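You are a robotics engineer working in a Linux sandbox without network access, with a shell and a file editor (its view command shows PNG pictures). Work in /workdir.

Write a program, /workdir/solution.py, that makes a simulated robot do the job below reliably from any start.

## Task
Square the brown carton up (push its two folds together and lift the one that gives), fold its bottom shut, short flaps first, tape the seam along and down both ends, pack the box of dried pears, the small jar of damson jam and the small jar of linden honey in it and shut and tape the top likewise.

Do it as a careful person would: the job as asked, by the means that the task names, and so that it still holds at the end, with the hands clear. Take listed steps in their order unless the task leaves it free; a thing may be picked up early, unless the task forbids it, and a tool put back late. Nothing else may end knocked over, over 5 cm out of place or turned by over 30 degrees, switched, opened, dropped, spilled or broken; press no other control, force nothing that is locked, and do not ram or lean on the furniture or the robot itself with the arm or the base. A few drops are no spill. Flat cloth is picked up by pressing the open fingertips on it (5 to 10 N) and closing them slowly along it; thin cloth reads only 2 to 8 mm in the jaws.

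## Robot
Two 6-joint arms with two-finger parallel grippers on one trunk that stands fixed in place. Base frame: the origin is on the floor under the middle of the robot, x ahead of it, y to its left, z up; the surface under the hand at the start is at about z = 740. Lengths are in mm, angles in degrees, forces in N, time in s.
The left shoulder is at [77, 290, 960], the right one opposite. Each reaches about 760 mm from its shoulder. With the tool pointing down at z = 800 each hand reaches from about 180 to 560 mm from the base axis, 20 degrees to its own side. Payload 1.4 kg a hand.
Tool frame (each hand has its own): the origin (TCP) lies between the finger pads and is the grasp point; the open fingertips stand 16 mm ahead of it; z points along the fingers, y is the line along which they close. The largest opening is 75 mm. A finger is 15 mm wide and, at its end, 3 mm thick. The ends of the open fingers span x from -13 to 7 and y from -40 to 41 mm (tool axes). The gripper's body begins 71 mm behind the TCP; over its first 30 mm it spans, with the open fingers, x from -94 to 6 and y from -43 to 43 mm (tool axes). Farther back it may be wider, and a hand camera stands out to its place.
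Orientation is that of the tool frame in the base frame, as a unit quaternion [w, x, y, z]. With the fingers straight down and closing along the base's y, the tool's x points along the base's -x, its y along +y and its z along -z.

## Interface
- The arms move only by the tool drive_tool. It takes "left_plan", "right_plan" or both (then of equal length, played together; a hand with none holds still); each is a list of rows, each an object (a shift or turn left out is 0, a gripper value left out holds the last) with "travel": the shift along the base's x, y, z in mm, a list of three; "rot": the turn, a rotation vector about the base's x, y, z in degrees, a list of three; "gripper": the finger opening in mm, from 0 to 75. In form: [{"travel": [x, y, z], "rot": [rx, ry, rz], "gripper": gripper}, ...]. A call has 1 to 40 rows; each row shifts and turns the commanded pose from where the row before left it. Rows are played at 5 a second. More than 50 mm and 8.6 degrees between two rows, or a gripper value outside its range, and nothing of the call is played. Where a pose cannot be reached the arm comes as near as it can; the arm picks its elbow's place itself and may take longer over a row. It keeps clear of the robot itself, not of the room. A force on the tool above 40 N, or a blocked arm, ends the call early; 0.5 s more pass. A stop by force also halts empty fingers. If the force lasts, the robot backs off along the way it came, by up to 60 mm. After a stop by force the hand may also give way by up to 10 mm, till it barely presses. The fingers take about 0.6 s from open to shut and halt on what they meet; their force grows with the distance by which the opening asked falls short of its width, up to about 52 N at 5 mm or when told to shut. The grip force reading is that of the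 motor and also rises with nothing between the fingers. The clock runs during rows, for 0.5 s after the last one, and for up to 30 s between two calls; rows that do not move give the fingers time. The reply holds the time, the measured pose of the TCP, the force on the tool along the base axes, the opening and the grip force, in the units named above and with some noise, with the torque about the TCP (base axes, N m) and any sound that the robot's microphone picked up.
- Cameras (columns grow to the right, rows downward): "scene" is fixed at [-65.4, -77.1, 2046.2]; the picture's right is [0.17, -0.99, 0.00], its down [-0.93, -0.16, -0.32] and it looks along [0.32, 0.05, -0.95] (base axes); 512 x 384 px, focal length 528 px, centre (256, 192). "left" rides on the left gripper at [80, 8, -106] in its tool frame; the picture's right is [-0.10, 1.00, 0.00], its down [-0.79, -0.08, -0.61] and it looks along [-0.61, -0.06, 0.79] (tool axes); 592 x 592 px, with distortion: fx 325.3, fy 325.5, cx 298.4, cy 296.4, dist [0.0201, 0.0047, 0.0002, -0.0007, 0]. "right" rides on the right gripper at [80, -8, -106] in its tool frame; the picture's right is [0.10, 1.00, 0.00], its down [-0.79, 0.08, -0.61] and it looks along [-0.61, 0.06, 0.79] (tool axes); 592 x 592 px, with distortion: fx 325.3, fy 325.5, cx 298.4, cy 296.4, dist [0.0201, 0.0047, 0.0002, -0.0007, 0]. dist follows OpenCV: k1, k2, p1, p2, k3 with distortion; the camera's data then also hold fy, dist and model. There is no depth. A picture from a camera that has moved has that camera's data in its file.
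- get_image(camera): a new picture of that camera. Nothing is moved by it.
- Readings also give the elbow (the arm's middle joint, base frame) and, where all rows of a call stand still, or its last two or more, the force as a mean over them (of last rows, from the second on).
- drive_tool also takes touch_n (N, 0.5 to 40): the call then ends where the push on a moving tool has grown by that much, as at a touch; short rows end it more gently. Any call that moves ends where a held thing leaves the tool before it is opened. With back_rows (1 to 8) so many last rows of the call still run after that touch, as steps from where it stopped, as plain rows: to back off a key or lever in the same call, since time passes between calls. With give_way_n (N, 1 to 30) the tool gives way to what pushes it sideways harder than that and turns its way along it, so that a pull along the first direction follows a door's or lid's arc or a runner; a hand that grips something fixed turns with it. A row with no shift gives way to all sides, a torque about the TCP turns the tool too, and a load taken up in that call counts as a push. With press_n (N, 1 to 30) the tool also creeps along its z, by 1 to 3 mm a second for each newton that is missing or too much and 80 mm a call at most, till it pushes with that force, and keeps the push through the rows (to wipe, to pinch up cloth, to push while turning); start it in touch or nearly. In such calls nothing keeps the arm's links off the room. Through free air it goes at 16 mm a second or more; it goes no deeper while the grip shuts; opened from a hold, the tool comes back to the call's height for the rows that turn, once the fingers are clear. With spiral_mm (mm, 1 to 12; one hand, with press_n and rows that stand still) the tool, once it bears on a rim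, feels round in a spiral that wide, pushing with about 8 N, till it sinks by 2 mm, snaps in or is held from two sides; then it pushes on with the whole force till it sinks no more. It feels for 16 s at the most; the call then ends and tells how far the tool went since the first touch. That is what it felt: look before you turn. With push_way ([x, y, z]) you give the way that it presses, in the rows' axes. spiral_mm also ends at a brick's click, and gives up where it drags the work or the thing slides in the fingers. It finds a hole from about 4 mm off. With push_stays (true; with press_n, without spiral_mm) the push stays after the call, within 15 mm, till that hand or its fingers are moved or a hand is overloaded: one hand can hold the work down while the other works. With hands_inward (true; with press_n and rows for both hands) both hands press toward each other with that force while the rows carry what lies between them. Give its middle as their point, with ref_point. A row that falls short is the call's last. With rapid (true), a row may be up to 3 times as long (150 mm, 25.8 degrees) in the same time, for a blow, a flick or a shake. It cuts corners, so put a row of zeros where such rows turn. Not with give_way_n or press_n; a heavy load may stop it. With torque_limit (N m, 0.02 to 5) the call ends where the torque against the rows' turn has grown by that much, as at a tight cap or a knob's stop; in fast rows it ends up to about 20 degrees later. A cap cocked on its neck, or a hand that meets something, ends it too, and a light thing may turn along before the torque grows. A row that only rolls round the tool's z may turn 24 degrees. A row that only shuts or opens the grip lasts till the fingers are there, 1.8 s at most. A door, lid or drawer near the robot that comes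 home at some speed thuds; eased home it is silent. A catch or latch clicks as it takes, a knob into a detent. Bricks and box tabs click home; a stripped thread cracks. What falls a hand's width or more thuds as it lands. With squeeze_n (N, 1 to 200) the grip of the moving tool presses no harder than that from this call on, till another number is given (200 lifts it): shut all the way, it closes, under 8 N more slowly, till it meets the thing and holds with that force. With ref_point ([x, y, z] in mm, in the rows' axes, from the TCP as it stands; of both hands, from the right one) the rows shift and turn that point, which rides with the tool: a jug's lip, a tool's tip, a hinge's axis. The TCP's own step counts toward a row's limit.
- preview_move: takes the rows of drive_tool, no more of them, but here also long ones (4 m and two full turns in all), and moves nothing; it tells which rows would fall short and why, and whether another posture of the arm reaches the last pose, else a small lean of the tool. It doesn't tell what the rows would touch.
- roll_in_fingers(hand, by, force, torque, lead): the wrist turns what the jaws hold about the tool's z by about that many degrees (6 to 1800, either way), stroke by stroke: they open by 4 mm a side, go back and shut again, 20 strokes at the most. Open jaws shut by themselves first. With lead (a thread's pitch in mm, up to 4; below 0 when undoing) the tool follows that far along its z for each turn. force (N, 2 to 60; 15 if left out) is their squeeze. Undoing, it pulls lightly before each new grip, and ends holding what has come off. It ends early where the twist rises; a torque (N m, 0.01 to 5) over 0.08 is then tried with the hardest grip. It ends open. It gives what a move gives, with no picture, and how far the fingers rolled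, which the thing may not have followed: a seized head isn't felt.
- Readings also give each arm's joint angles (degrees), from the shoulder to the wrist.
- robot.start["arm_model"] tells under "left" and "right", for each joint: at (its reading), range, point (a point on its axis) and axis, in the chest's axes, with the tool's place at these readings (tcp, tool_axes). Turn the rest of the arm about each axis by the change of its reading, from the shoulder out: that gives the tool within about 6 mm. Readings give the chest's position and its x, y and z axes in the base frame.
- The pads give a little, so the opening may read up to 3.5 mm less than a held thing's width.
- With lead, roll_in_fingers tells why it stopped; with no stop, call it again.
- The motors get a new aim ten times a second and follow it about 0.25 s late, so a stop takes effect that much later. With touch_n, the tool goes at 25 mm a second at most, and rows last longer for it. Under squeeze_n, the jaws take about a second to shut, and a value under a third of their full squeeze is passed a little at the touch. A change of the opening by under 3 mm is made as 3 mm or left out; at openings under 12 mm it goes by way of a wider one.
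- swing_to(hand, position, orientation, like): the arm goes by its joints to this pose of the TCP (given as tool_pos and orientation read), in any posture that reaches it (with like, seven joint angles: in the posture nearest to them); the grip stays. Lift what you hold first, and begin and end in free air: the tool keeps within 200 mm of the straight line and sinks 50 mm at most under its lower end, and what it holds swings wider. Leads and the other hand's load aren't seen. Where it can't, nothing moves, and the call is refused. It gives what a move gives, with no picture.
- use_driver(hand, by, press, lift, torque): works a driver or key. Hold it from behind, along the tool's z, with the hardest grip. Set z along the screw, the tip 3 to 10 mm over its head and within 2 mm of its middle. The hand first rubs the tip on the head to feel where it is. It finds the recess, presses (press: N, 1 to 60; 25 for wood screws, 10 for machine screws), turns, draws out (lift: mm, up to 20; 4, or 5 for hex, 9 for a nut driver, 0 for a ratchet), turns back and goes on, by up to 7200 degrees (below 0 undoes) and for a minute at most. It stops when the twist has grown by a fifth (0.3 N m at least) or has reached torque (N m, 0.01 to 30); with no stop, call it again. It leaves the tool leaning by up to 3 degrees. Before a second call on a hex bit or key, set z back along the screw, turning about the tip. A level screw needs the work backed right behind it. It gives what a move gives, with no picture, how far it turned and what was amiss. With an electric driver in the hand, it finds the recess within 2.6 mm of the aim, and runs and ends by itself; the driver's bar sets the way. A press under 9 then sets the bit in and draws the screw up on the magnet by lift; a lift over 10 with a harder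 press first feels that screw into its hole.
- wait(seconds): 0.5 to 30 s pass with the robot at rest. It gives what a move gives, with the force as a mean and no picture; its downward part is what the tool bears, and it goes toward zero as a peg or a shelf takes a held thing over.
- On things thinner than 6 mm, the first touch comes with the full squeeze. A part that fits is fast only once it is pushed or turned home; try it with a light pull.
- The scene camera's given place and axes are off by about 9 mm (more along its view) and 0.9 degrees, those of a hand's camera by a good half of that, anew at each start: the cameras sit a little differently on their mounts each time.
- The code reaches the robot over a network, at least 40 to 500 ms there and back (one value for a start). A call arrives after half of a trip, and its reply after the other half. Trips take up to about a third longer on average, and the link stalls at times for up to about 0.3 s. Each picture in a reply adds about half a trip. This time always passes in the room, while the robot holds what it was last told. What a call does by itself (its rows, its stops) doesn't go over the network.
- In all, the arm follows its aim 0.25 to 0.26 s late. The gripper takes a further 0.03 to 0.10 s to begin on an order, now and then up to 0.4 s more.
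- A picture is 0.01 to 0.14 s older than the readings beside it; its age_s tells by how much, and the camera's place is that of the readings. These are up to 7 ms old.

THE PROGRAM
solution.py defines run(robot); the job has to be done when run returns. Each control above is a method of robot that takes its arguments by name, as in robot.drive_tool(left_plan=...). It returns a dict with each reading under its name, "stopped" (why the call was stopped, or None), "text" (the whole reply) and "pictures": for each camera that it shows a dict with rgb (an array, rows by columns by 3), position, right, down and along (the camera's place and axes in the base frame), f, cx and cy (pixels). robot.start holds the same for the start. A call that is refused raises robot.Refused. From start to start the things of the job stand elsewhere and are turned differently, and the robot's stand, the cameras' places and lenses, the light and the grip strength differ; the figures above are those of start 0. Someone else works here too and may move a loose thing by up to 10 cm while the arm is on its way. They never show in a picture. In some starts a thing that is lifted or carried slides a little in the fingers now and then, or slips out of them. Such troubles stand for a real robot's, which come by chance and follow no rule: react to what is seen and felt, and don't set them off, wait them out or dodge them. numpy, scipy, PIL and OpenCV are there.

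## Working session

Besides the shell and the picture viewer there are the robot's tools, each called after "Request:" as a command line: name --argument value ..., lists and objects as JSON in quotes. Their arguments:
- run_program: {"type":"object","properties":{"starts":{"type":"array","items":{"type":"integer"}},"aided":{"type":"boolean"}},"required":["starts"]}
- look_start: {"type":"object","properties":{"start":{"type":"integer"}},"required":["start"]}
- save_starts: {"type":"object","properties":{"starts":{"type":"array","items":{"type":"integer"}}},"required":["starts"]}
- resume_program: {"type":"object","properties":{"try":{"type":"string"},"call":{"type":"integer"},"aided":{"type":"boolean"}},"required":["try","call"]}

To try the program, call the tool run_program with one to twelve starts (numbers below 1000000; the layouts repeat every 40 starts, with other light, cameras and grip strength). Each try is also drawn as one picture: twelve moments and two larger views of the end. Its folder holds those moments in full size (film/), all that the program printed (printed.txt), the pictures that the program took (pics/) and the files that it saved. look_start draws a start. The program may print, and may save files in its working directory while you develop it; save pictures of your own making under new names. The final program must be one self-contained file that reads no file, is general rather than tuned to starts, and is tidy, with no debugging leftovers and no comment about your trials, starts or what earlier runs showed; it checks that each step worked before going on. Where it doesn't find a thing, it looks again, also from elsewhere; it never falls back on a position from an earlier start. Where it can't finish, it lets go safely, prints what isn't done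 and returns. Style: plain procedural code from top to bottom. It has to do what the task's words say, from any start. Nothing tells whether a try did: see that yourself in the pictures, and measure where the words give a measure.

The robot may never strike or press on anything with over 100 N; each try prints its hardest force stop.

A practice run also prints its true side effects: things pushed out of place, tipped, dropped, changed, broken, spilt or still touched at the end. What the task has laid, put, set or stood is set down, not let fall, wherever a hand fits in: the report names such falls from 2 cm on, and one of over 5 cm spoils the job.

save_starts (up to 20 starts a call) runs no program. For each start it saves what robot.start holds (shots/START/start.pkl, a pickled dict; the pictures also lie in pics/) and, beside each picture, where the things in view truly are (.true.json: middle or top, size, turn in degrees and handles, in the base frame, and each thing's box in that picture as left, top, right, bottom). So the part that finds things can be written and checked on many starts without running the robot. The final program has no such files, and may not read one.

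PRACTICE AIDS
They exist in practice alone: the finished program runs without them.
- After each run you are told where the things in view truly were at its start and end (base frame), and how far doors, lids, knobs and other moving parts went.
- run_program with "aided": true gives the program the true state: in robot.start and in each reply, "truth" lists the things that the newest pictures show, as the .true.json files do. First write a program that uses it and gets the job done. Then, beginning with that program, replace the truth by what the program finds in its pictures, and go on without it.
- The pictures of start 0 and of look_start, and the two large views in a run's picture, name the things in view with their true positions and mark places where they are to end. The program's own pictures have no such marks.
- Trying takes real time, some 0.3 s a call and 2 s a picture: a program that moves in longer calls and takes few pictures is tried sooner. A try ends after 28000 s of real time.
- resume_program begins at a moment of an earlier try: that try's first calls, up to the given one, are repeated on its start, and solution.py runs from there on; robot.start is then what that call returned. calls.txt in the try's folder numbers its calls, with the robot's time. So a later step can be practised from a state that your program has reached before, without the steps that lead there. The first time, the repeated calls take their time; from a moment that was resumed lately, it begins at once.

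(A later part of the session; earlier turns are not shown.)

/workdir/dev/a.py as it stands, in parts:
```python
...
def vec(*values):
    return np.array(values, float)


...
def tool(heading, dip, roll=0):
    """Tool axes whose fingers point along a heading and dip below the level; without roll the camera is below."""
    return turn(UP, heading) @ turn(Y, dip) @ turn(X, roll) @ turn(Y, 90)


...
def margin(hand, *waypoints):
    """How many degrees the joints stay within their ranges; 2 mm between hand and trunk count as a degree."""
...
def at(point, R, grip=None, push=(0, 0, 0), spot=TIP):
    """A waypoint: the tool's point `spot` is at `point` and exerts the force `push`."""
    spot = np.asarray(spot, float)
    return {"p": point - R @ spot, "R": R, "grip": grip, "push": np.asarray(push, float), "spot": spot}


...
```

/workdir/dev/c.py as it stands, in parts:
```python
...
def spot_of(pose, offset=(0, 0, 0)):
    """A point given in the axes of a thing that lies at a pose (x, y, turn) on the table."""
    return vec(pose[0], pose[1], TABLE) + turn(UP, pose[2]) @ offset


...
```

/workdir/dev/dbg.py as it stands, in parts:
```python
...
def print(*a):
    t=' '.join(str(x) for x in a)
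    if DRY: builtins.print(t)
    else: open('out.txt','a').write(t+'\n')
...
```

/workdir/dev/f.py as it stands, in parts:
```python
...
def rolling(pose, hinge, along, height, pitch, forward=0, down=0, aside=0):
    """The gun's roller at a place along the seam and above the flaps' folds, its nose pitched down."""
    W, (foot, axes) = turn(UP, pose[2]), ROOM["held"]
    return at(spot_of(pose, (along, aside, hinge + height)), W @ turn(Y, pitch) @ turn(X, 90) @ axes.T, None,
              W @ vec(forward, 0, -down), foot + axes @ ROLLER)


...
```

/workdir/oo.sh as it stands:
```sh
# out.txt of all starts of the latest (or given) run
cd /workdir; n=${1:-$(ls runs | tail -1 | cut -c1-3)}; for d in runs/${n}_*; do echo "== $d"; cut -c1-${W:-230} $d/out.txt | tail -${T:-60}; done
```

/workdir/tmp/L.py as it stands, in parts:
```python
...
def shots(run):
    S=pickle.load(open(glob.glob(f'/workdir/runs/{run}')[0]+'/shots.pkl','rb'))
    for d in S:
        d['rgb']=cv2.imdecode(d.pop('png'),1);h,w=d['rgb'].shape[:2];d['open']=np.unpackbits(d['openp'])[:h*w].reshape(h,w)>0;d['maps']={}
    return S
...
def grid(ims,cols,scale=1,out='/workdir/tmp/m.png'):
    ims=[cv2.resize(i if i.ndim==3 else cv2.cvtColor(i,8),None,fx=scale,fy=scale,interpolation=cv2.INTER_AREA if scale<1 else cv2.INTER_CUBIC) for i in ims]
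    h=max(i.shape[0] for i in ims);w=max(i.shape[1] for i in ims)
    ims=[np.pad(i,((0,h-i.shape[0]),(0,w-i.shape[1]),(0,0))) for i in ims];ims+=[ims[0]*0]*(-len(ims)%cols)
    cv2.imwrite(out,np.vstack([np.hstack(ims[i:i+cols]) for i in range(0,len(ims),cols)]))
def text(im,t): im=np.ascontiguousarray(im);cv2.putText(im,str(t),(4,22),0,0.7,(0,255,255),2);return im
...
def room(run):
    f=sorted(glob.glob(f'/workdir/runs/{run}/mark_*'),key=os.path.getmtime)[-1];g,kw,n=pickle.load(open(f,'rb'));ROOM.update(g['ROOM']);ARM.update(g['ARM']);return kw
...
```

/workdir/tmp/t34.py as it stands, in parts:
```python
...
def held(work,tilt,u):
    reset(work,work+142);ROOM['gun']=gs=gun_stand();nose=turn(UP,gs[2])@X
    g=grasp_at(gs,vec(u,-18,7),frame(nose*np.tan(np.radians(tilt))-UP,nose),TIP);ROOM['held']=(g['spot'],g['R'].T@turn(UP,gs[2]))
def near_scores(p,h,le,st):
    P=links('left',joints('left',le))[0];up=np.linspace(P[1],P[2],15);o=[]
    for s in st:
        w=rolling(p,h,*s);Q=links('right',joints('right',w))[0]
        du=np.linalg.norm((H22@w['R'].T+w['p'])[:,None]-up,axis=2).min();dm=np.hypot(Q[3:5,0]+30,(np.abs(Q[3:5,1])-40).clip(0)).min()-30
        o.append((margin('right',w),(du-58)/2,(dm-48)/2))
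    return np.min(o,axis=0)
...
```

```bash
cd /workdir && cat dev/g.py dev/h.py dev/dbg.py dev/x.py dev/dry.py
```

```text
# ---------------------------------------------------------------- turning the carton over and packing it

# The fingertips' gap to the carton, their height, their roll together and against each other, and their push.
SOMERSAULT = ((28, 210, 0, 0, 0), (22, 73, 0, 0, 0), (6, 73, 0, 0, 0), (0, 73, 0, 0, 2), (0, 73, 0, 0, 7), (0, 150, 0, 0, 7),
              (0, 150, 70, 0, 7), (0, 150, 70, 25, 7), (0, 140, 65, -10, 7), (0, 118, 65, 0, 7), (0, 104, 65, 0, 5),
              (0, 104, 65, 0, 0), (28, 108, 65, 0, 0), (28, 210, 65, 0, 0))


def turn_over(robot):
    """Lift the bottom-up carton by a fingertip low on each end, so that it swings upright, and set it down."""
    pose, goal = look_standing(robot, False, SHUT), vec(ROOM["work"], -60, -94)
    for attempt in range(4):
        if length((goal - pose)[:2]) > 15 + 3 * attempt or abs(goal[2] - pose[2]) > 5 + attempt:
            steer(robot, np.linspace(pose, goal, 6), vec(-82, 0, HINGE[False] + BOARD))
            pose = look_standing(robot, False, SHUT, goal)

    def options(hand):
        s = SIDE[hand]
        inward = s * turn(UP, pose[2]) @ X
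        for aside, dip in sorted(itertools.product(range(0, 31, 6), range(8, 29, 4)), key=length):
            path = [at(spot_of(pose, height * UP) - (104 + away) * inward, tool(bearing(inward) + s * aside, dip, s * (roll - 85) + rub), 0, force * inward)
                    for away, height, roll, rub, force in SOMERSAULT]
            if min(map(hand_room, path)) > 8:
                yield path

    paths = {hand: first_fit(hand, options(hand), 12) for hand in ARM}
    travel(robot, TABLE + HINGE[False] + 40, **{hand: path[1] for hand, path in paths.items()})
    for left, right in zip(paths["left"][2:], paths["right"][2:]):
        go(robot, left, right, speed=45, spin=25)
        dbg_flip()
    pose = look_standing(robot, True, OPEN)
    if tape_seen(ROOM["views"], pose, HINGE[False]).sum() > 4:
        raise Trouble("the carton did not swing upright")


def packing_grasps(name, pose):
    """Grasps from straight above that leave the hand's body room between the open flaps."""
    if GOODS[name][1] is LID:
        return [grasp_at(pose, 66 * UP, tool(bearing(outward("left", pose)) + aside, 90), vec(-1, 0, 7)) for aside in around(0, -90, 90, 15)]
    return [grasp_at(pose, vec(-30 * end, 0, 44), tool(pose[2] + 90 - 90 * end, 90), TIP) for end in (1, -1)]


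def put_in(robot, pose, name, end):
    """Stand one of the goods on the carton's floor: a jar at either end (-1, 1), or the box across the middle (0)."""
    rest(robot, "right")
    grasp = pick(robot, name, lambda place: packing_grasps(name, place))
    if grasp is None:
        raise Trouble("the %s is out of reach" % name)
    inside = at(spot_of(pose, (62 * end, 0 if end else -8, 2 * BOARD)), tool(pose[2] + 90 + 90 * end, 90), spot=grasp["spot"])
    high = TABLE + HINGE[True] + 160
    go(robot, left=moved(grasp, 80 * UP), speed=100)
    go(robot, left=over_to("left", raised("left", inside, high - 10), high), speed=120, exact=True)
    for height in (120, 70, 15):
        go(robot, left=moved(inside, height * UP), speed=70, exact=True)
    go(robot, left=moved(inside, -3 * UP), speed=25)
    dbg('down')
    let_go(robot, "left", 56)
    go(robot, left=moved(inside, 135 * UP), speed=80)


def lies_inside(robot, pose, name):
    """Whether a look from above shows one of the goods in the carton."""
    def within(grid):
        return (np.abs((grid - spot_of(pose)) @ turn(UP, pose[2]))[..., :2] < (95, 65)).all(-1)

    seen = find_good(look(robot, spot_of(pose, 60 * UP), 340, 82, ("left",)), name, within)
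    dbg_inside(name,seen)
    return seen is not None and within(spot_of(seen))


def pack(robot, name, end):
    ROOM["clear"] = TABLE + HINGE[True] + 100
    pose = shift_carton(robot, True, OPEN, vec(ROOM["work"], 20, -126), 8 * abs(end))
    if ("carried", name) not in ROOM or not lies_inside(robot, pose, name):
        ROOM["carried", name] = True
        put_in(robot, pose, name, end)
        if not lies_inside(robot, pose, name):
            raise Trouble("the %s is not seen in the carton" % name)
    ROOM[name] = None


# ---------------------------------------------------------------- the job

def free_hands(robot):
    """Put back what a hand carries, let go of anything else, and draw both hands back."""
    for hand in ("right", "left"):
        arm = ARM[hand]
        try:
            pause(robot, 0.5)
            start_afresh(hand)
            if arm["load"][0] and arm["gap"] > 12:
                travel(robot, TABLE + 280, **{hand: moved(arm["taken"], 20 * UP)})
                go(robot, **{hand: moved(arm["taken"])}, speed=25)
                let_go(robot, hand, 60)
            else:
                arm["load"] = (0, TIP)
                grip(robot, hand, min(arm["gap"] + 20, 75))
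                go(robot, **{hand: first_fit(hand, ([backed(arm["goal"], far)] for far in (45, 25, 0)))}, speed=60)
            travel(robot, TABLE + 270, False, **{hand: resting(hand)})
        except (Trouble, robot.Refused) as trouble:
            print("The %s hand could not be drawn back: %s." % (hand, trouble))


def tidy_up(robot):
    move_gun(robot, ROOM["home"])
    rest(robot, *ARM)


STEPS = [("finding the things", survey),
         ("making room", make_room),
         ("squaring the carton up", stand_up),
         ("folding the bottom", fold, False),
         ("taping the bottom", tape, False),
         ("turning the carton over", turn_over),
         *[("packing the " + name, pack, name, end) for name, end in zip(GOODS, (0, -1, 1))],
         ("folding the top", fold, True),
         ("taping the top", tape, True),
         ("putting the tape gun back", tidy_up)]


def carry_out(robot, title, step, *details):
    """Do a step, and begin it anew after a mishap; gives whether it worked."""
    for _ in range(3):
        try:
            step(robot, *details)
            return True
        except (Trouble, robot.Refused) as trouble:
            print("Trouble in %s: %s." % (title, trouble))
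            dbg_trouble()
            free_hands(robot)
    return False


def run(robot):
    note(robot.start)
    for hand in ARM:
        start_afresh(hand)
    for done, step in enumerate(STEPS):
        if not carry_out(robot, *step):
            print("Not done: %s." % ", ".join(title for title, *_ in STEPS[done:]))
            return
    print("The carton is packed, shut and taped.")


import os,time,pickle,sys,traceback,builtins
np.set_printoptions(precision=1,suppress=True,linewidth=170)
TR={};DRY=False;SHOTS=[]
class Spy:
    def __init__(s,robot):
        s.r=robot;s.start=robot.start;s.Refused=robot.Refused;s.n=0;s.t=0;s.log=[];s.k=0
        s.upd(robot.start)
    def upd(s,r):
        if 'truth' in r:
            for t in TR.values(): t['old']=True
            for t in r['truth']: TR[t['name'].replace('brown carton ','')]=dict(t)
    def __getattr__(s,name):
        def f(**kw):
            r=getattr(s.r,name)(**kw);s.n+=1;s.upd(r)
            if 'time_s' in r:
                s.t=r['time_s']
                extra=[l for l in r['text'].split('\n') if not l.startswith(('left_','right_','chest','time_s','truth')) and 'joints allow' not in l]
                if extra and not DRY: print('   !',s.n,' | '.join(extra)[:260])
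            s.log.append((s.n,name,{k:v for k,v in r.items() if k!='pictures'},{h:dict(ARM[h]) for h in ARM}))
            return r
        return f
def tr():
    o=[]
    for n,t in TR.items():
        if t.get('old'): continue
        if n=='brown carton': o.insert(0,'C%s y%d t%s'%([int(x) for x in t['centre']],t['yaw'],t.get('tilt')))
        elif 'now' in t: o+=[''.join(w[0] for w in n.replace('back','K').split()[:2])+'%d'%t['now']]*(abs(t['now'])>2.5 and n not in('back wall','right wall') and not('bottom' in n and TR.get('brown carton',{'centre':[0,0,999]})['centre'][2]<800 and t['now']>88))
    return ' '.join(sorted([x for x in o if x[2:]!='0'],key=lambda s:(s[0]!='C',s[1],s[0])))
_take=take
def take(robot,camera):
    v=_take(robot,camera)
    if not DRY:
        d={k:x for k,x in v.items() if not(isinstance(x,np.ndarray) and x.size>100) and k!='maps'}
        d.update(png=cv2.imencode('.png',v['rgb'])[1],openp=np.packbits(v['open']),n=robot.n,truth={k:dict(t) for k,t in TR.items()},arm={h:dict(ARM[h]) for h in ARM},by=[f.name for f in traceback.extract_stack()][-6:-1])
        SHOTS.append(d)
    return v
def snap(robot,label,cams=('scene',)):
    for c in cams:
        g=take(robot,c);robot.k+=1
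        cv2.imwrite('s%02d_%s_%s.png'%(robot.k,label,c[0]),g['rgb'][:,:,::-1])
    print(robot.n,label,tr())
def st(h):
    a=ARM[h];g=a['goal'];f=lambda v:','.join('%d'%round(x) for x in v);return '%s e%s F%s g%.0f'%(h[0].upper(),f(where(h,g['spot'])-g['p']-g['R']@g['spot']),f(a['force']),a['gap'])
KEEP=['ARM','TR','ROOM']
def mark(robot,name,**kw):
    pause(robot,0.5);kw['t']=robot.t
    pickle.dump(({k:globals()[k] for k in KEEP if k in globals()},kw,robot.n),open('mark_%s.pkl'%name,'wb'));print('MARK',name,'call',robot.n,'t=%d'%robot.t,tr())
def restore(robot,path):
    g,kw,robot.n=pickle.load(open('/workdir/runs/'+path,'rb'))
    for k in g: globals()[k].update(g[k])
    if not DRY and 'time_s' in robot.start: note(robot.start)
    return kw
def print(*a):
    t=' '.join(str(x) for x in a)
    if DRY: builtins.print(t)
    else: open('out.txt','a').write(t+'\n')
_run=globals().get('run')
def run(robot):
    robot=Spy(robot);ROBOT[:]=[robot]
    if 'time_s' in robot.start:
        note(robot.start)
        for h in ARM: start_afresh(h)
    try: main(robot)
    except Exception: print(' '.join('%s line %d'%(f.name,f.lineno) for f in traceback.extract_tb(sys.exc_info()[2])),repr(sys.exc_info()[1]))
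    print('END call',robot.n,'t=%d'%robot.t,'cpu=%d'%time.process_time())
    pickle.dump(robot.log,open('log.pkl','wb'));pickle.dump(SHOTS,open('shots.pkl','wb'))
def standing(sign=1):
    t=TR['brown carton'];W=turn(UP,t['yaw']);c=vec(*t['centre'])+sign*72*W[:,1];c[2]=0;return [c,W]
def resumed(robot):
    """find the mark that fits a resumed start"""
    import glob
    if DRY:
        f=sorted(glob.glob('/workdir/runs/*/mark_%s.pkl'%os.environ.get('M','*')),key=os.path.getmtime)[-1];kw=restore(robot,f[14:]);kw['name']=f.split('mark_')[1][:-4]
        globals().update(find_standing=lambda v,g,f,u:(g,90,f),find_gun=lambda v:ROOM['gun'],find_good=lambda v,n,a=None:ROOM[n],settle=lambda *a:None,check_gun=lambda r:None,grip=lambda r,h,o,s=200:o or(21 if s==200 else 44));return kw
    if robot.start.get('time_s',1)==0: return None
    for f in sorted(glob.glob('/workdir/runs/*/mark_*.pkl'),key=os.path.getmtime)[::-1]:
        g,kw,n=pickle.load(open(f,'rb'))
        if 'ROOM' in g and all(length(g['ARM'][h]['read'][0]-robot.start[h+'_tool_pos'])<0.45 for h in ARM) and abs(kw.get('t',robot.start['time_s'])-robot.start['time_s'])<0.45:
            kw=restore(robot,f[14:]);kw['name']=f.split('mark_')[1][:-4];print('resumed',f[14:]);return kw
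    raise Exception('no mark')
def dbg(*a): print(ROBOT[0].n,*a,st('left'),st('right'),tr())
ROBOT=[]
def tpose():
    t=TR['brown carton'];up=t['tilt']>45 and t['centre'][2]<830
    ws=[vec(*TR[n]['centre']) for n in('brown carton','back wall')];c=(ws[0]+ws[1])/2
    return vec(c[0],c[1],wrap(bearing(ws[1]-ws[0]),180)-90)
def true_standing(T):
    a,b=vec(*T['brown carton']['centre']),vec(*T['back wall']['centre']);c=(a+b)/2;up=c[2]<830;k='top' if up else 'bottom'
    yaw=wrap(T['brown carton']['yaw']+70,180)-70;W=turn(UP,yaw)
    fl=[0]*4
    for n in('front','right','back','left'):
        t=T.get(f'{n} {k} flap')
        if t:
            s,m,_=W.T@(vec(*t['centre'])-c);i=(2 if m>0 else 0) if n in('front','back') else (1 if s>0 else 3);fl[i]=t['now']
    return vec(c[0],c[1],yaw),(bearing(b-a)-yaw)%180,vec(*fl),up
def gunerr(pose=None,hinge=0):
    t=TR['red tape gun'];a=ARM['right']
    if pose is not None: return turn(UP,-pose[2])@(where('right',a['goal']['spot'])-spot_of(pose,hinge*UP))
    if t.get('old'): return '-'
    c,h=(a['R'].T@(vec(*p)-a['p']) for p in(t['centre'],t['handles'][0]));return (c+(c-h)*141.5/93)[::2]
LAST=99
def dbg_fit(kind,x,share):
    if DRY: return
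    t=''
    if TR and kind=='standing':
        p,c,f,up=true_standing(TR);e=x[:3]-p;e[2]=wrap(e[2],180);t='err %s'%e
    print(ROBOT[0].n,kind,x[:4].round().astype(int),'%.2f'%share,t,tr() if kind=='lying' or share<0.9 else '')
def truth_of(name): return next((t for n,t in TR.items() if n.endswith(name)),None)
def dbg_pick(name):
    t=truth_of(name)
    if t: print(ROBOT[0].n,'pick',name[-5:],ROOM[name].round(),'err',ROOM[name][:2]-t['centre'][:2])
def dbg_inside(name,seen):
    t=truth_of(name)
    if t: p=true_standing(TR)[0];print(ROBOT[0].n,'inside',name[-5:],seen,turn(UP,-p[2])@(t['centre']-spot_of(p)),t.get('tilt'))
FL=[]
def dbg_flip():
    if TR:
        a,b=(vec(*TR[n]['centre']) for n in('brown carton','back wall'));FL.append('%d/%d'%(bearing(((b-a)[0],(b-a)[2])),(a+b)[2]/2-TABLE))
    if len(FL)==len(SOMERSAULT)-2: dbg('flip',*FL);FL.clear()
def dbg_trouble():
    dbg(' '.join('%s line %d'%(f.name,f.lineno) for f in traceback.extract_tb(sys.exc_info()[2])[1:5]))
def main(robot):
    k=resumed(robot);first=int(k['name'][1:])+1 if k and k['name'][0]=='m' else 0
    if k and not first: ROOM['carton']=k['pose'];first={'q':2,'u4':3,'w':4,'y':5}[k['name']]
    if DRY: globals().update(find_standing=lambda v,g,f,u:g,find_lying=lambda v,g,c:(g,88),lies_inside=lambda r,p,n:look(r,spot_of(p,60*UP),340,82,("left",)),tape_seen=lambda v,p,h:np.full(8,abs(p[2]+60)<15))
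    for i in range(first,min(LAST+1,len(STEPS))):
        if not carry_out(robot,*STEPS[i]): print('FAILED',STEPS[i][0]);return
        if i==0: print({k:round(ROOM[k]) for k in('near','left','right','back','work')},ROOM['gun'])
        mark(robot,'m%d'%i)
    print('ALL DONE')
import sys,pickle,json,os,runpy,numpy as np
from scipy.spatial.transform import Rotation as Rot
os.makedirs('/workdir/tmp/dry',exist_ok=True);os.chdir('/workdir/tmp/dry')
S=int(os.environ.get('S',1))
G={'__name__':'sol'};exec(compile(open('/workdir/solution.py').read(),'solution.py','exec'),G)
G['DRY']=True
class Mock:
    class Refused(Exception):pass
    def __init__(s):
        s.start=pickle.load(open(f'/workdir/shots/{S}/start.pkl','rb'))
        s.start['truth']=sum([json.load(open(f'/workdir/shots/{S}/pics/000_{c}.true.json'))['things'] for c in('scene','left','right')],[])
        s.r=dict(s.start,text='rip',stopped=None);s.lo={h:np.full(6,999.) for h in G['SIDE']};s.hi={h:np.full(6,-999.) for h in G['SIDE']};s.t=0
    def drive_tool(s,**kw):
        r=dict(s.r)
        for h in('left','right'):
            a=G['ARM'][h];p,R=a['aim'];rows=kw.get(h+'_plan',[])
            p2,R2=p,R
            for row in rows:
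                if 'gripper' in row:r[h+'_opening']=max(3,row['gripper'])
            for row in rows[::-1]:
                q=G['joints_for'](h,p2,R2);s.lo[h]=np.minimum(s.lo[h],q);s.hi[h]=np.maximum(s.hi[h],q)
                p2=p2-row.get('travel',[0,0,0]);R2=Rot.from_rotvec(-np.radians(row.get('rot',[0,0,0]))).as_matrix()@R2
            x,y,z,w=Rot.from_matrix(R).as_quat();r[h+'_tool_pos']=list(p);r[h+'_orientation']=[w,x,y,z]
            r[h+'_joint angles']=list(np.insert(G['joints_for'](h,p,R),2,0))
        s.t+=0.7+0.2*len(kw.get('left_plan',kw.get('right_plan')))
        r.pop('truth',None);s.r=r;return r
    def wait(s,**kw):return s.r
    def get_image(s,**kw):return {'pictures':s.start['pictures']}
m=Mock()
G['print']=lambda *a,**k: (print(*a) if 'line ' in str(a) or 'rouble' in str(a) or 'DONE' in str(a) or os.environ.get('V') else None)
G['run'](m)
for h in m.lo:print('dry',h,m.lo[h].round(),m.hi[h].round(),'t=%d'%m.t)
```

```bash
cd /workdir/tmp && cat t34.py; echo ------; cat W.py; echo ------; cat t26.py; echo -----; cat L.py; echo ----; cat ed.py
```

```text
from W import *
import L
H22=np.unique(np.vstack(gripper_solids(22)),axis=0)
def held(work,tilt,u):
    reset(work,work+142);ROOM['gun']=gs=gun_stand();nose=turn(UP,gs[2])@X
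    g=grasp_at(gs,vec(u,-18,7),frame(nose*np.tan(np.radians(tilt))-UP,nose),TIP);ROOM['held']=(g['spot'],g['R'].T@turn(UP,gs[2]))
def near_scores(p,h,le,st):
    P=links('left',joints('left',le))[0];up=np.linspace(P[1],P[2],15);o=[]
    for s in st:
        w=rolling(p,h,*s);Q=links('right',joints('right',w))[0]
        du=np.linalg.norm((H22@w['R'].T+w['p'])[:,None]-up,axis=2).min();dm=np.hypot(Q[3:5,0]+30,(np.abs(Q[3:5,1])-40).clip(0)).min()-30
        o.append((margin('right',w),(du-58)/2,(dm-48)/2))
    return np.min(o,axis=0)
def score(work,y,psi,h):
    p=vec(work,y,psi);le=at(spot_of(p,(-40,56,h+9)),tool(psi-33,45,-30));lf=[at(spot_of(p,(-35,0,h+z)),tool(psi,54)) for z in(8,62)]
    a=max(((near_scores(p,h,le,[(-106,24,k),(-123,10,k),(-123,-9,k)]),k) for k in range(4,37,4)),key=lambda t:t[0].min())
    b=max(((near_scores(p,h,le,[(-116,-40,k),(-126,-38,k)]),k) for k in range(4,41,4)),key=lambda t:t[0].min())
    far=[margin('right',rolling(p,h,*s)) for s in((150,-30,104),(116,-44,108),(28,16,98),(22,16,60),(22,16,35),(0,16,max(a[1],20)))]
    l=margin('left',le,*lf)
    return min(l,min(far),a[0].min(),b[0].min()),round(l),np.round(far).astype(int),a[0].round().astype(int),a[1],b[0].round().astype(int),b[1]
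if __name__=='__main__':
  for work in(385,420):
   for h in(171,105):
    for tilt in(0,-8,-16):
      held(work,tilt,-50)
      r=max(((score(work,y,psi,h),y,psi) for y in(-60,-90,-120,-150) for psi in range(-44,-73,-4)),key=lambda t:t[0][0]);print(work,h,tilt,r[1:],round(r[0][0]),*r[0][1:],flush=True)
------
# offline sweep: run steps against an ideal robot, record margins per go() call
from L import *
import L,traceback
from scipy.spatial import cKDTree
REC=[]
class Ideal:
    def __getattr__(s,n): return lambda **k: None
def armpts(h,w):
    P=links(h,joints(h,w))[0];return np.vstack([np.linspace(P[i],P[i+1],8) for i in (2,3,4)])
def mygo(robot,left=None,right=None,**k):
    paths={h:[w] if isinstance(w,dict) else list(w) for h,w in(('left',left),('right',right)) if w}
    n=max(map(len,paths.values()));P={h:[ARM[h]['goal']]+paths.get(h,[]) for h in ARM};P={h:p+p[-1:]*(n+1-len(p)) for h,p in P.items()}
    m=np.full(5,999.)
    for i in range(n):
        for t in(0.33,0.67,1):
            w={h:between(P[h][i],P[h][i+1],t) for h in ARM};c={h:HAND@w[h]['R'].T+w[h]['p'] for h in ARM};a={h:armpts(h,w[h]) for h in ARM}
            d=lambda A,B:cKDTree(A).query(B)[0].min()
            al=np.vstack(list(c.values())+[L.EXTRA(w)]);al=al[(np.abs(al[:,1]+100)<350)&(al[:,2]<1040)]
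            m=np.minimum(m,[margin('left',w['left']),margin('right',w['right']),d(c['left'],c['right']),min(d(a['left'],c['right'])-45,d(a['right'],c['left'])-45,d(a['left'],a['right'])-90),(ROOM['back']+0.65*(al[:,2]-TABLE)-al[:,0]).min() if len(al) else 999])
    for h in ARM: w=P[h][-1];ARM[h].update(goal=dict(w,grip=None),p=w['p'],R=w['R'],q=joints(h,w))
    f=[x for x in traceback.extract_stack() if '/dev/' in x.filename and x.name not in('both','travel','look','rest','follow')];REC.append(('%s:%d'%(f[-1].name,f[-1].lineno) if f else '-',m));return 'rip snap'
L.EXTRA=lambda w:np.zeros((0,3));L.go=mygo;L.pause=L.dbg=lambda *a:None;L.grip=lambda r,h,o,s=0:o;L.take=lambda r,c:None
def reset(work=405,back=700):
    ROOM.update(work=work,back=back,near=work-85,left=400,right=-800)
    for h in ARM: w=resting(h);ARM[h].update(goal=w,p=w['p'],R=w['R'],gap=75,q=joints(h,w))
def sweep(fn,cases,lim=(4,4,25,15,10)):
    R={}
    for c in cases:
        REC.clear()
        try: fn(*c)
        except Trouble as e: print(c,e)
        for k,m in REC: R.setdefault(k,[]).append((m,c))
    for k,v in R.items():
        M=np.array([m for m,c in v]);bad=['%s%s'%(n,v[M[:,i].argmin()][1]) for i,n in enumerate(('L','R','hh','arm','leaf')) if M[:,i].min()<lim[i]]
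        print(k,M.min(0).round().astype(int),*bad)
------
from W import *
import L
L.print=L.gunerr=L.check_gun=lambda *a:0
def f(work,dx,dy,da,h):
    reset(work,work+142);p=work_pose()+(dx,dy,da);r=Ideal()
    for e in(1,-1): crease_short(r,p,h,e)
    fold_flaps(r,p,h);rest(r,*ARM)
    ROOM['gun']=gun_stand();g=gun_grasps(ROOM['gun'],1)[0];ROOM['held']=(g['spot'],g['R'].T@turn(UP,ROOM['gun'][2]))
    mygo(r,right=over_to('right',g,870));mygo(r,right=moved(g,150*UP));mygo(r,right=swing('right',rolling(p,171,150,10,100,aside=-110)))
    tape_seam(r,p,h);lower_gun(r)
sweep(f,[(w,dx,dy,da,h) for w,dx in((385,-12),(428,15)) for dy in(-15,15) for da in(-5,5) for h in(171,105)])
-----
# load dev modules for offline work:  from L import *
import os,glob,pickle,json,sys,time
for _f in 'abcdefgh':
    if os.path.exists(f'/workdir/dev/{_f}.py'): exec(compile(open(f'/workdir/dev/{_f}.py').read(),f'/workdir/dev/{_f}.py','exec'))
np.set_printoptions(precision=1,suppress=True,linewidth=170)
def shots(run):
    S=pickle.load(open(glob.glob(f'/workdir/runs/{run}')[0]+'/shots.pkl','rb'))
    for d in S:
        d['rgb']=cv2.imdecode(d.pop('png'),1);h,w=d['rgb'].shape[:2];d['open']=np.unpackbits(d['openp'])[:h*w].reshape(h,w)>0;d['maps']={}
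    return S
def draw(view,solids,col=(0,255,0),im=None):
    im=view['rgb'][:,:,::-1].copy() if im is None else im
    for s in solids:
        p,d=pixels(view,s)
        if d.min()>10: cv2.polylines(im,[cv2.convexHull(np.int32(p*16))],True,col,1,cv2.LINE_AA,4)
    return im
def grid(ims,cols,scale=1,out='/workdir/tmp/m.png'):
    ims=[cv2.resize(i if i.ndim==3 else cv2.cvtColor(i,8),None,fx=scale,fy=scale,interpolation=cv2.INTER_AREA if scale<1 else cv2.INTER_CUBIC) for i in ims]
    h=max(i.shape[0] for i in ims);w=max(i.shape[1] for i in ims)
    ims=[np.pad(i,((0,h-i.shape[0]),(0,w-i.shape[1]),(0,0))) for i in ims];ims+=[ims[0]*0]*(-len(ims)%cols)
    cv2.imwrite(out,np.vstack([np.hstack(ims[i:i+cols]) for i in range(0,len(ims),cols)]))
def text(im,t): im=np.ascontiguousarray(im);cv2.putText(im,str(t),(4,22),0,0.7,(0,255,255),2);return im
def surveyed(run):
    S=shots(run);ARM.update(S[min(13,len(S)-1)]['arm']);V=S[:12]
    for v in V: v['place'],v['axes']=camera_pose(v)
    return V,S[11]['truth']
def layout(s):
    T={}
    for c in('scene','left','right'):
        for t in json.load(open(f'/workdir/shots/{s}/pics/000_{c}.true.json'))['things']: T[t['name'].replace('brown carton ','')]=t
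    return T
def surveyed(run,k=16):
    S=shots(run);ARM.update(S[min(k,len(S)-1)]['arm']);V=S[:16]
    L=pickle.load(open(glob.glob(f'/workdir/runs/{run}')[0]+'/log.pkl','rb'));ARM.update(L[-1][3])
    for v in V: v['place'],v['axes']=camera_pose(v)
    balance(V);return V,S
def room(run):
    f=sorted(glob.glob(f'/workdir/runs/{run}/mark_*'),key=os.path.getmtime)[-1];g,kw,n=pickle.load(open(f,'rb'));ROOM.update(g['ROOM']);ARM.update(g['ARM']);return kw
def true_standing(T):
    a,b=vec(*T['brown carton']['centre']),vec(*T['back wall']['centre']);c=(a+b)/2;up=c[2]<830;k='top' if up else 'bottom'
    yaw=wrap(T['brown carton']['yaw']+70,180)-70;W=turn(UP,yaw)
    fl=[0]*4
    for n in('front','right','back','left'):
        t=T.get(f'{n} {k} flap')
        if t:
            s,m,_=W.T@(vec(*t['centre'])-c);i=(2 if m>0 else 0) if n in('front','back') else (1 if s>0 else 3);fl[i]=t['now']
    return vec(c[0],c[1],yaw),(bearing(b-a)-yaw)%180,vec(*fl),up
----
import sys
def sub(f,*pairs):
    p='/workdir/dev/'+f+'.py';s=open(p).read()
    for a,b in zip(pairs[::2],pairs[1::2]):
        if s.count(a)!=1: print('!!',f,s.count(a),'x',a[:70]);continue
        s=s.replace(a,b)
    open(p,'w').write(s)
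def put(f,*defs):
    """replace (or append) top level functions"""
    import re
    p='/workdir/dev/'+f+'.py';s=open(p).read()
    for d in defs:
        d=d.strip('\n')+'\n';name=re.match(r'def (\w+)',d).group(1)
        m=re.search(r'^def %s\(.*?(?=^\n\n\S|\Z)'%name,s,re.S|re.M)
        s=s[:m.start()]+d+s[m.end():] if m else s.rstrip('\n')+'\n\n\n'+d
    open(p,'w').write(s)
def cut(f,*names):
    import re
    p='/workdir/dev/'+f+'.py';s=open(p).read()
    for name in names:
        s,n=re.subn(r'^def %s\(.*?(^\n\n(?=\S)|\Z)'%name,'',s,1,re.S|re.M)
        if not n: print('!! no',name)
    open(p,'w').write(s)
```

```bash
cd /workdir && W=200 T=22 ./oo.sh 076_start3 2>/dev/null | head -5; cut -c1-210 runs/076_start36/out.txt | sed -n 1,60p
```

```text
== runs/076_start3_*
{'near': 140, 'left': 364, 'right': -800, 'back': 664, 'work': 415} [ 401.2 -586.8  -11.1]
MARK m0 call 44 t=71 C[396, -208, 742] y-76 t0
49 pick honey [270.  86.   0.] err [-1.7  1.7]
63 pick pears [403.  33.  99.] err [-4.3  0.8]
80 pick n jam [ 561. -113.    0.] err [-9.   3.4]
MARK m1 call 90 t=152 C[396, -208, 742] y-76 t0
120 lying [432 -43 -92  79] 0.98  C[434, -43, 742] y-92 t0 lw81
132 stood L e-1,-1,-1 F1,0,1 g75 R e3,2,2 F-1,0,-2 g40 C[354, -110, 861] y-58 t90 lw77
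136 standing [422 -88 -58  77] 0.97 err [ 0.4 -2.4 -0.3] 
MARK m2 call 137 t=271 C[354, -110, 861] y-58 t90 lw77
141 standing [422 -88 -58  77] 0.97 err [ 0.6 -1.6 -0.3] 
144 pinched 2.6 L e-1,1,0 F2,-1,2 g75 R e2,0,1 F2,0,0 g3 C[350, -134, 861] y-50 t90 lw81
153 standing [415 -94 -53  85] 0.97 err [ 0.8 -2.3  0.7] 
156 pinched 2.6 L e0,1,0 F2,0,2 g75 R e0,2,1 F0,2,3 g3 C[362, -131, 861] y-50 t90 rb28 lw86
165 standing [420 -89 -49  86] 0.98 err [ 1.3 -1.4  0.9] 
170 shifted L e-2,0,-1 F2,-2,1 g75 R e1,1,0 F-2,-2,1 g3 C[352, -113, 862] y-58 t90 lb28 rb28 lw86
176 standing [416 -81 -58  86] 0.97 err [ 0.4 -2.9 -0.2] 
179 shorts L e-1,3,-2 F1,-1,3 g72 R e5,-3,3 F0,-1,5 g0 C[356, -118, 861] y-58 t90 lb116 rb104 lw87
   ! 184 stopped in row 20 (left hand): the held thing left the tool; the commanded pose is now the measured one
185 rolled L e-3,1,-4 F0,3,8 g5 R e-1,1,-1 F0,0,0 g0 C[353, -121, 861] y-57 t90 Kb47 lb97 rb94 ft2 lw87
191 beside L e-2,1,-2 F0,2,7 g5 R e-1,0,-3 F-4,-1,-1 g0 C[353, -121, 861] y-57 t90 Kb48 lb97 rb93 ft2 lw87
199 pushed -34.107611232359496 6.3 L e0,0,-1 F3,0,3 g4 R e-3,-3,-9 F1,0,6 g0 C[359, -121, 862] y-55 t90 Kb41 fb67 lb93 rb88 Kt2 lw87
204 pushed 31.718222110654924 2.2 L e-1,-1,-1 F1,0,4 g4 R e-1,-3,1 F1,-1,4 g0 C[358, -122, 861] y-56 t90 Kb40 fb75 lb93 rb88 lw87
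205 right shut L e0,0,-1 F1,0,4 g4 R e0,-2,-3 F1,1,9 g0 C[358, -122, 861] y-56 t90 Kb40 fb90 lb93 rb90 lw87
206 out L e-3,0,0 F0,-1,2 g0 R e-1,-4,-3 F0,1,11 g0 C[356, -124, 861] y-55 t90 Kb25 fb90 lb90 rb90 lw87
213 pushed -53.34477053394007 9.0 L e-4,-1,-5 F1,0,10 g0 R e-1,-3,-3 F0,1,8 g0 C[357, -124, 861] y-55 t90 Kb90 fb90 lb90 rb90 lw87
214 left shut L e1,-3,3 F0,0,11 g0 R e0,-3,-3 F0,1,9 g0 C[357, -124, 861] y-55 t90 Kb90 fb90 lb90 rb90 lw87
220 standing [419 -84 -52  88] 0.95 err [-1.5 -0.6  0.6] 
MARK m3 call 221 t=452 C[361, -124, 861] y-53 t90 Kb52 fb52 lb88 rb88 lw87
231 pick gun [ 399. -590.  -11.] err [-4.5 -0.4]
244 standing [420 -84 -53  88] 0.95 err [-0.4 -0.5  0.5] 
258 pick gun [ 423. -444.   54.] err [-2.8 -2.4]
259 gun [202.4  26.4 -17.6] [206.1 -11.6] L e0,-3,1 F-2,1,-1 g75 R e-6,5,-9 F-2,0,1 g22 C[361, -124, 861] y-53 t90 Kb52 fb52 lb88 rb88 lw87
262 gun [200.5  25.6 -16.2] [200.8  -5.4] L e1,-3,2 F-2,0,-1 g75 R e-10,5,-4 F3,-1,-3 g22 C[361, -124, 861] y-53 t90 Kb52 fb52 lb88 rb88 lw87
265 held L e2,0,1 F1,1,18 g54 R e-9,4,-5 F3,-3,-4 g22 C[360, -125, 861] y-53 t90 Kb87 fb90 lb90 rb90 lw87
   ! 271 heard: rip
   ! 272 heard: rip
273 end 1 2 [123.1  -1.4 -10.2] L e2,0,1 F0,0,18 g55 R e1,-3,-2 F-3,0,-4 g22 C[360, -125, 861] y-53 t90 Kb87 fb90 lb90 rb90 lw87
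   ! 278 heard: rip
   ! 279 heard: rip, rip
281 gun [201.8  23.  -10.9] [201.7  -7.5] L e-3,4,0 F0,0,20 g0 R e-11,8,-3 F4,-1,1 g22 C[360, -125, 861] y-53 t90 Kb89 fb90 lb90 rb90 ft2 lw87
   ! 282 heard: rip, rip, rip
   ! 283 heard: rip
   ! 284 heard: rip, rip
285 seam 14 18 [-106.6    1.5   18.8] L e-3,3,-1 F-2,1,21 g0 R e-8,12,-1 F0,-1,-4 g22 C[361, -124, 861] y-53 t90 Kb89 fb90 lb90 rb90 lw87
   ! 287 right hand out of reach, approached as far as the arm can: row 3 (row 3: the arm would meet the other arm; short by 8.0 mm and 0.0 degrees)
Trouble in taping the bottom: a move was stopped (right hand out of reach, approached as far as the arm can: row 3 (row 3: the arm would meet the other arm; short by 8.0 mm and 0.0 degrees)).
287 tape line 1424 tape_seam line 1389 roll line 1363 <genexpr> line 1363 L e0,0,0 F0,1,22 g0 R e0,0,0 F0,-5,-4 g22 C[361, -124, 861] y-53 t90 Kb89 fb90 lb90 rb90 lw87
   ! 289 right hand out of reach, approached as far as the arm can: row 1 (row 1: the arm would meet the other arm; short by 29.0 mm and 2.0 degrees)
The right hand could not be drawn back: a move was stopped (right hand out of reach, approached as far as the arm can: row 1 (row 1: the arm would meet the other arm; short by 29.0 mm and 2.0 degrees)).
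   ! 293 heard: snap
297 standing [ 537   58 -132   87] 0.82 err [-1.5 -1.3 -1.3] C[590, 10, 861] y49 t90 Kb89 fb90 lb90 rb90 lw87
301 standing [ 536   58 -129   87] 0.91 err [-2.5 -1.5  2.4] 
Trouble in taping the bottom: the tape gun is out of reach.
306 tape line 1423 raise_gun line 1339 L e-109,45,-88 F1,0,-1 g75 R e-9,8,11 F0,1,1 g75 Kb89 fb90 lb90 lw87
Trouble in taping the bottom: the tape gun could not be brought to its place.
319 tape line 1421 move_gun line 1332 L e-4,-2,4 F0,0,1 g75 R e-6,-4,-8 F2,-1,1 g60 Kb89 fb90 lb90 lw87
FAILED taping the bottom
END call 327 t=640 cpu=33
```

```bash
cd /workdir/tmp && cat > t35.py <<'E'
from L import *
S=shots('076_start36');room('076_start36')
V=[v for v in S if v['camera']=='right' and v['n']>222 and v['n']<283]
print([(v['n'],v['by'][-1]) for v in V])
ims=[text(v['rgb'][:,:,::-1].copy(),v['n']) for v in V if v['by'][-1] in('pick','check_gun')]
grid(ims[:4],2,0.9)
E
python3 t35.py
```

```text
[(226, 'pick'), (240, 'look'), (244, 'look'), (249, 'pick'), (259, 'check_gun'), (262, 'check_gun'), (281, 'check_gun')]
```

View /workdir/tmp/m.png

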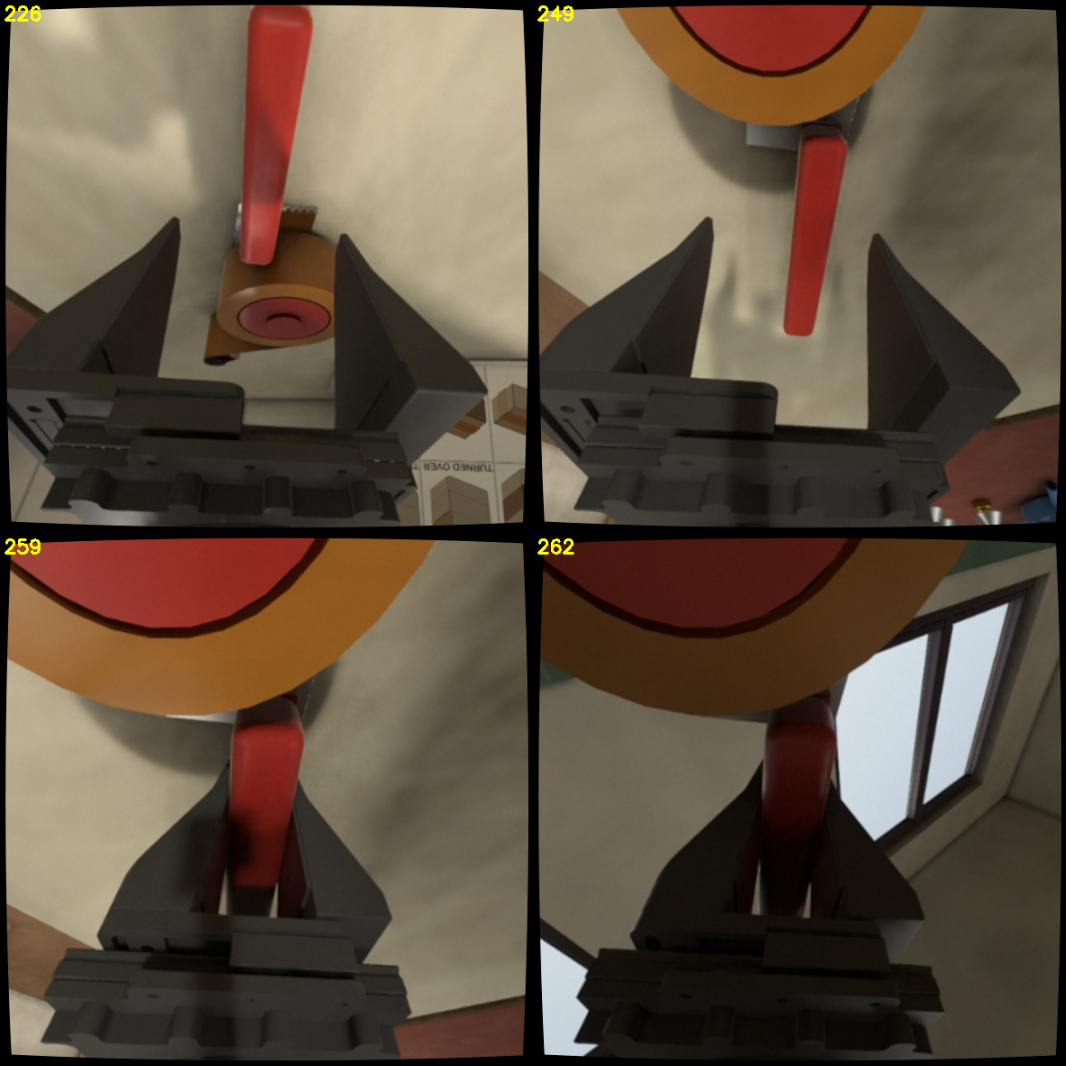

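```bash
cd /workdir/tmp && cat > t36.py <<'E'
from t34 import *
from multiprocessing import Pool
def score(work,y,psi,h,top):
    p=vec(work,y,psi);le=at(spot_of(p,(-40,56,h+9)),tool(psi-33,45,-30));lf=[at(spot_of(p,(-35,0,h+z)),tool(psi,54)) for z in(8,62)]
    a=max(((near_scores(p,h,le,[(-106,24,k),(-123,10,k),(-123,-9,k)]),k) for k in range(top,8,-6)),key=lambda t:t[0].min())
    b=max(((near_scores(p,h,le,[(-116,-40,k),(-126,-38,k)]),k) for k in range(top,8,-6)),key=lambda t:t[0].min())
    far=[margin('right',rolling(p,h,*s)) for s in((150,-30,104),(116,-44,108),(28,16,98),(22,16,60),(22,16,35),(0,16,max(a[1],20)))]
    l=margin('left',le,*lf)
    al=[l,min(far),*a[0],*b[0]];i=np.argmin(al)
    return '%3d%s%02d/%02d'%(al[i],'LFjumJUM'[i],a[1],b[1])
def job(a):
    work,h=a;held(work,0,-48)
    return '\n'.join(['%s %s psi -40..-70'%a]+['%4d '%y+' '.join(score(work,y,psi,h,34) for psi in range(-40,-71,-5)) for y in(-80,-110,-140,-170)])
with Pool(6) as P:
    for r in P.map(job,[(w,h) for w in(385,415,440) for h in(171,105)]): print(r)
E
time python3 t36.py; nproc
```

```text
385 171 psi -40..-70
 -80   1M34/34   5M34/34   9M34/34   3u34/34  -6u34/34 -13u34/34 -17u10/10
-110   1M34/34   5M34/34   9M34/34  13J34/34   0u34/34  -8u34/34 -17u10/10
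-140   4M34/34   5M34/34  10M34/34  13J34/34   8u34/34  -4u34/34 -15u10/10
-170   8J34/34   7M34/34  10M34/34  13J34/34  14u34/34   0u34/34 -16u10/10
385 105 psi -40..-70
 -80  -7J34/34  -7J34/34  -7J34/34  -5J34/34  -2J34/34   0u34/34  -5j16/34
-110  -7J34/34  -7J34/34  -7J34/34  -5J34/34  -2J34/34   2J34/34  -4u34/34
-140  -7J34/34  -7J34/34  -7J34/34  -5J34/34  -2J34/34   2J34/34  -1u22/34
-170  -9J34/34  -7J34/34  -7J34/34  -5J34/34  -2J34/34   2J34/34  -1u22/34
415 171 psi -40..-70
 -80  16M34/34  17M34/34  14u34/34   1u34/34  -8u34/34 -16u10/10 -16u10/10
-110  16M34/34  19J34/34  21J34/34   9u34/34  -3u34/34 -14u10/10 -25u10/10
-140  14J34/34  19J34/34  21J34/34  16u34/34   1u34/34 -12u10/10 -24u16/10
-170   8J34/34  14J34/28  18F34/34  20L34/34   6u34/34 -12u34/10 -31L34/10
415 105 psi -40..-70
 -80  -5J34/34  -3J34/34   0J34/34   4J34/34   5u34/34  -4u34/34  -5j16/34
-110  -5J34/34  -3J34/34   0J34/34   4J34/34   9J34/34   0u22/34  -5j16/34
-140  -5J34/34  -3J34/34   0J34/34   4J34/34   9J34/34   1u22/34  -5u16/34
-170  -9J34/34  -4J34/34   0J34/34   3J34/34   6J34/34   2u34/34  -7j10/28
440 171 psi -40..-70
 -80  24J34/34  25u34/34  11u34/34  -1u34/34 -11u10/10 -20u10/10 -13L10/10
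-110  21J34/34  24J34/34  19u34/34   5u34/34  -9u10/16 -22u10/10 -28L10/10
-140  15J34/34  21F34/34  24J34/34  11u34/34  -6u34/34 -20u34/10 -39L34/10
-170   7L34/34   9L34/28  10L34/34   9L34/34  -3L34/34 -32L34/10 -52L28/10
440 105 psi -40..-70
 -80   1J34/34   6J34/34   9J34/34   9J34/34   1u34/34  -5j16/34  -7j10/28
-110   0J34/34   3J34/34   7J34/34   9J34/34   4u34/34  -5j16/34  -7j10/28
-140  -4J34/34   0J34/34   3J34/34   7J34/34   8u34/34  -5j16/34 -20u10/16
-170  -8J34/34  -4J34/34   0J34/34   3J34/34   7J34/34  -7j10/28 -33L10/16
2
real	0m1.532s
user	0m2.650s
sys	0m0.098s
```

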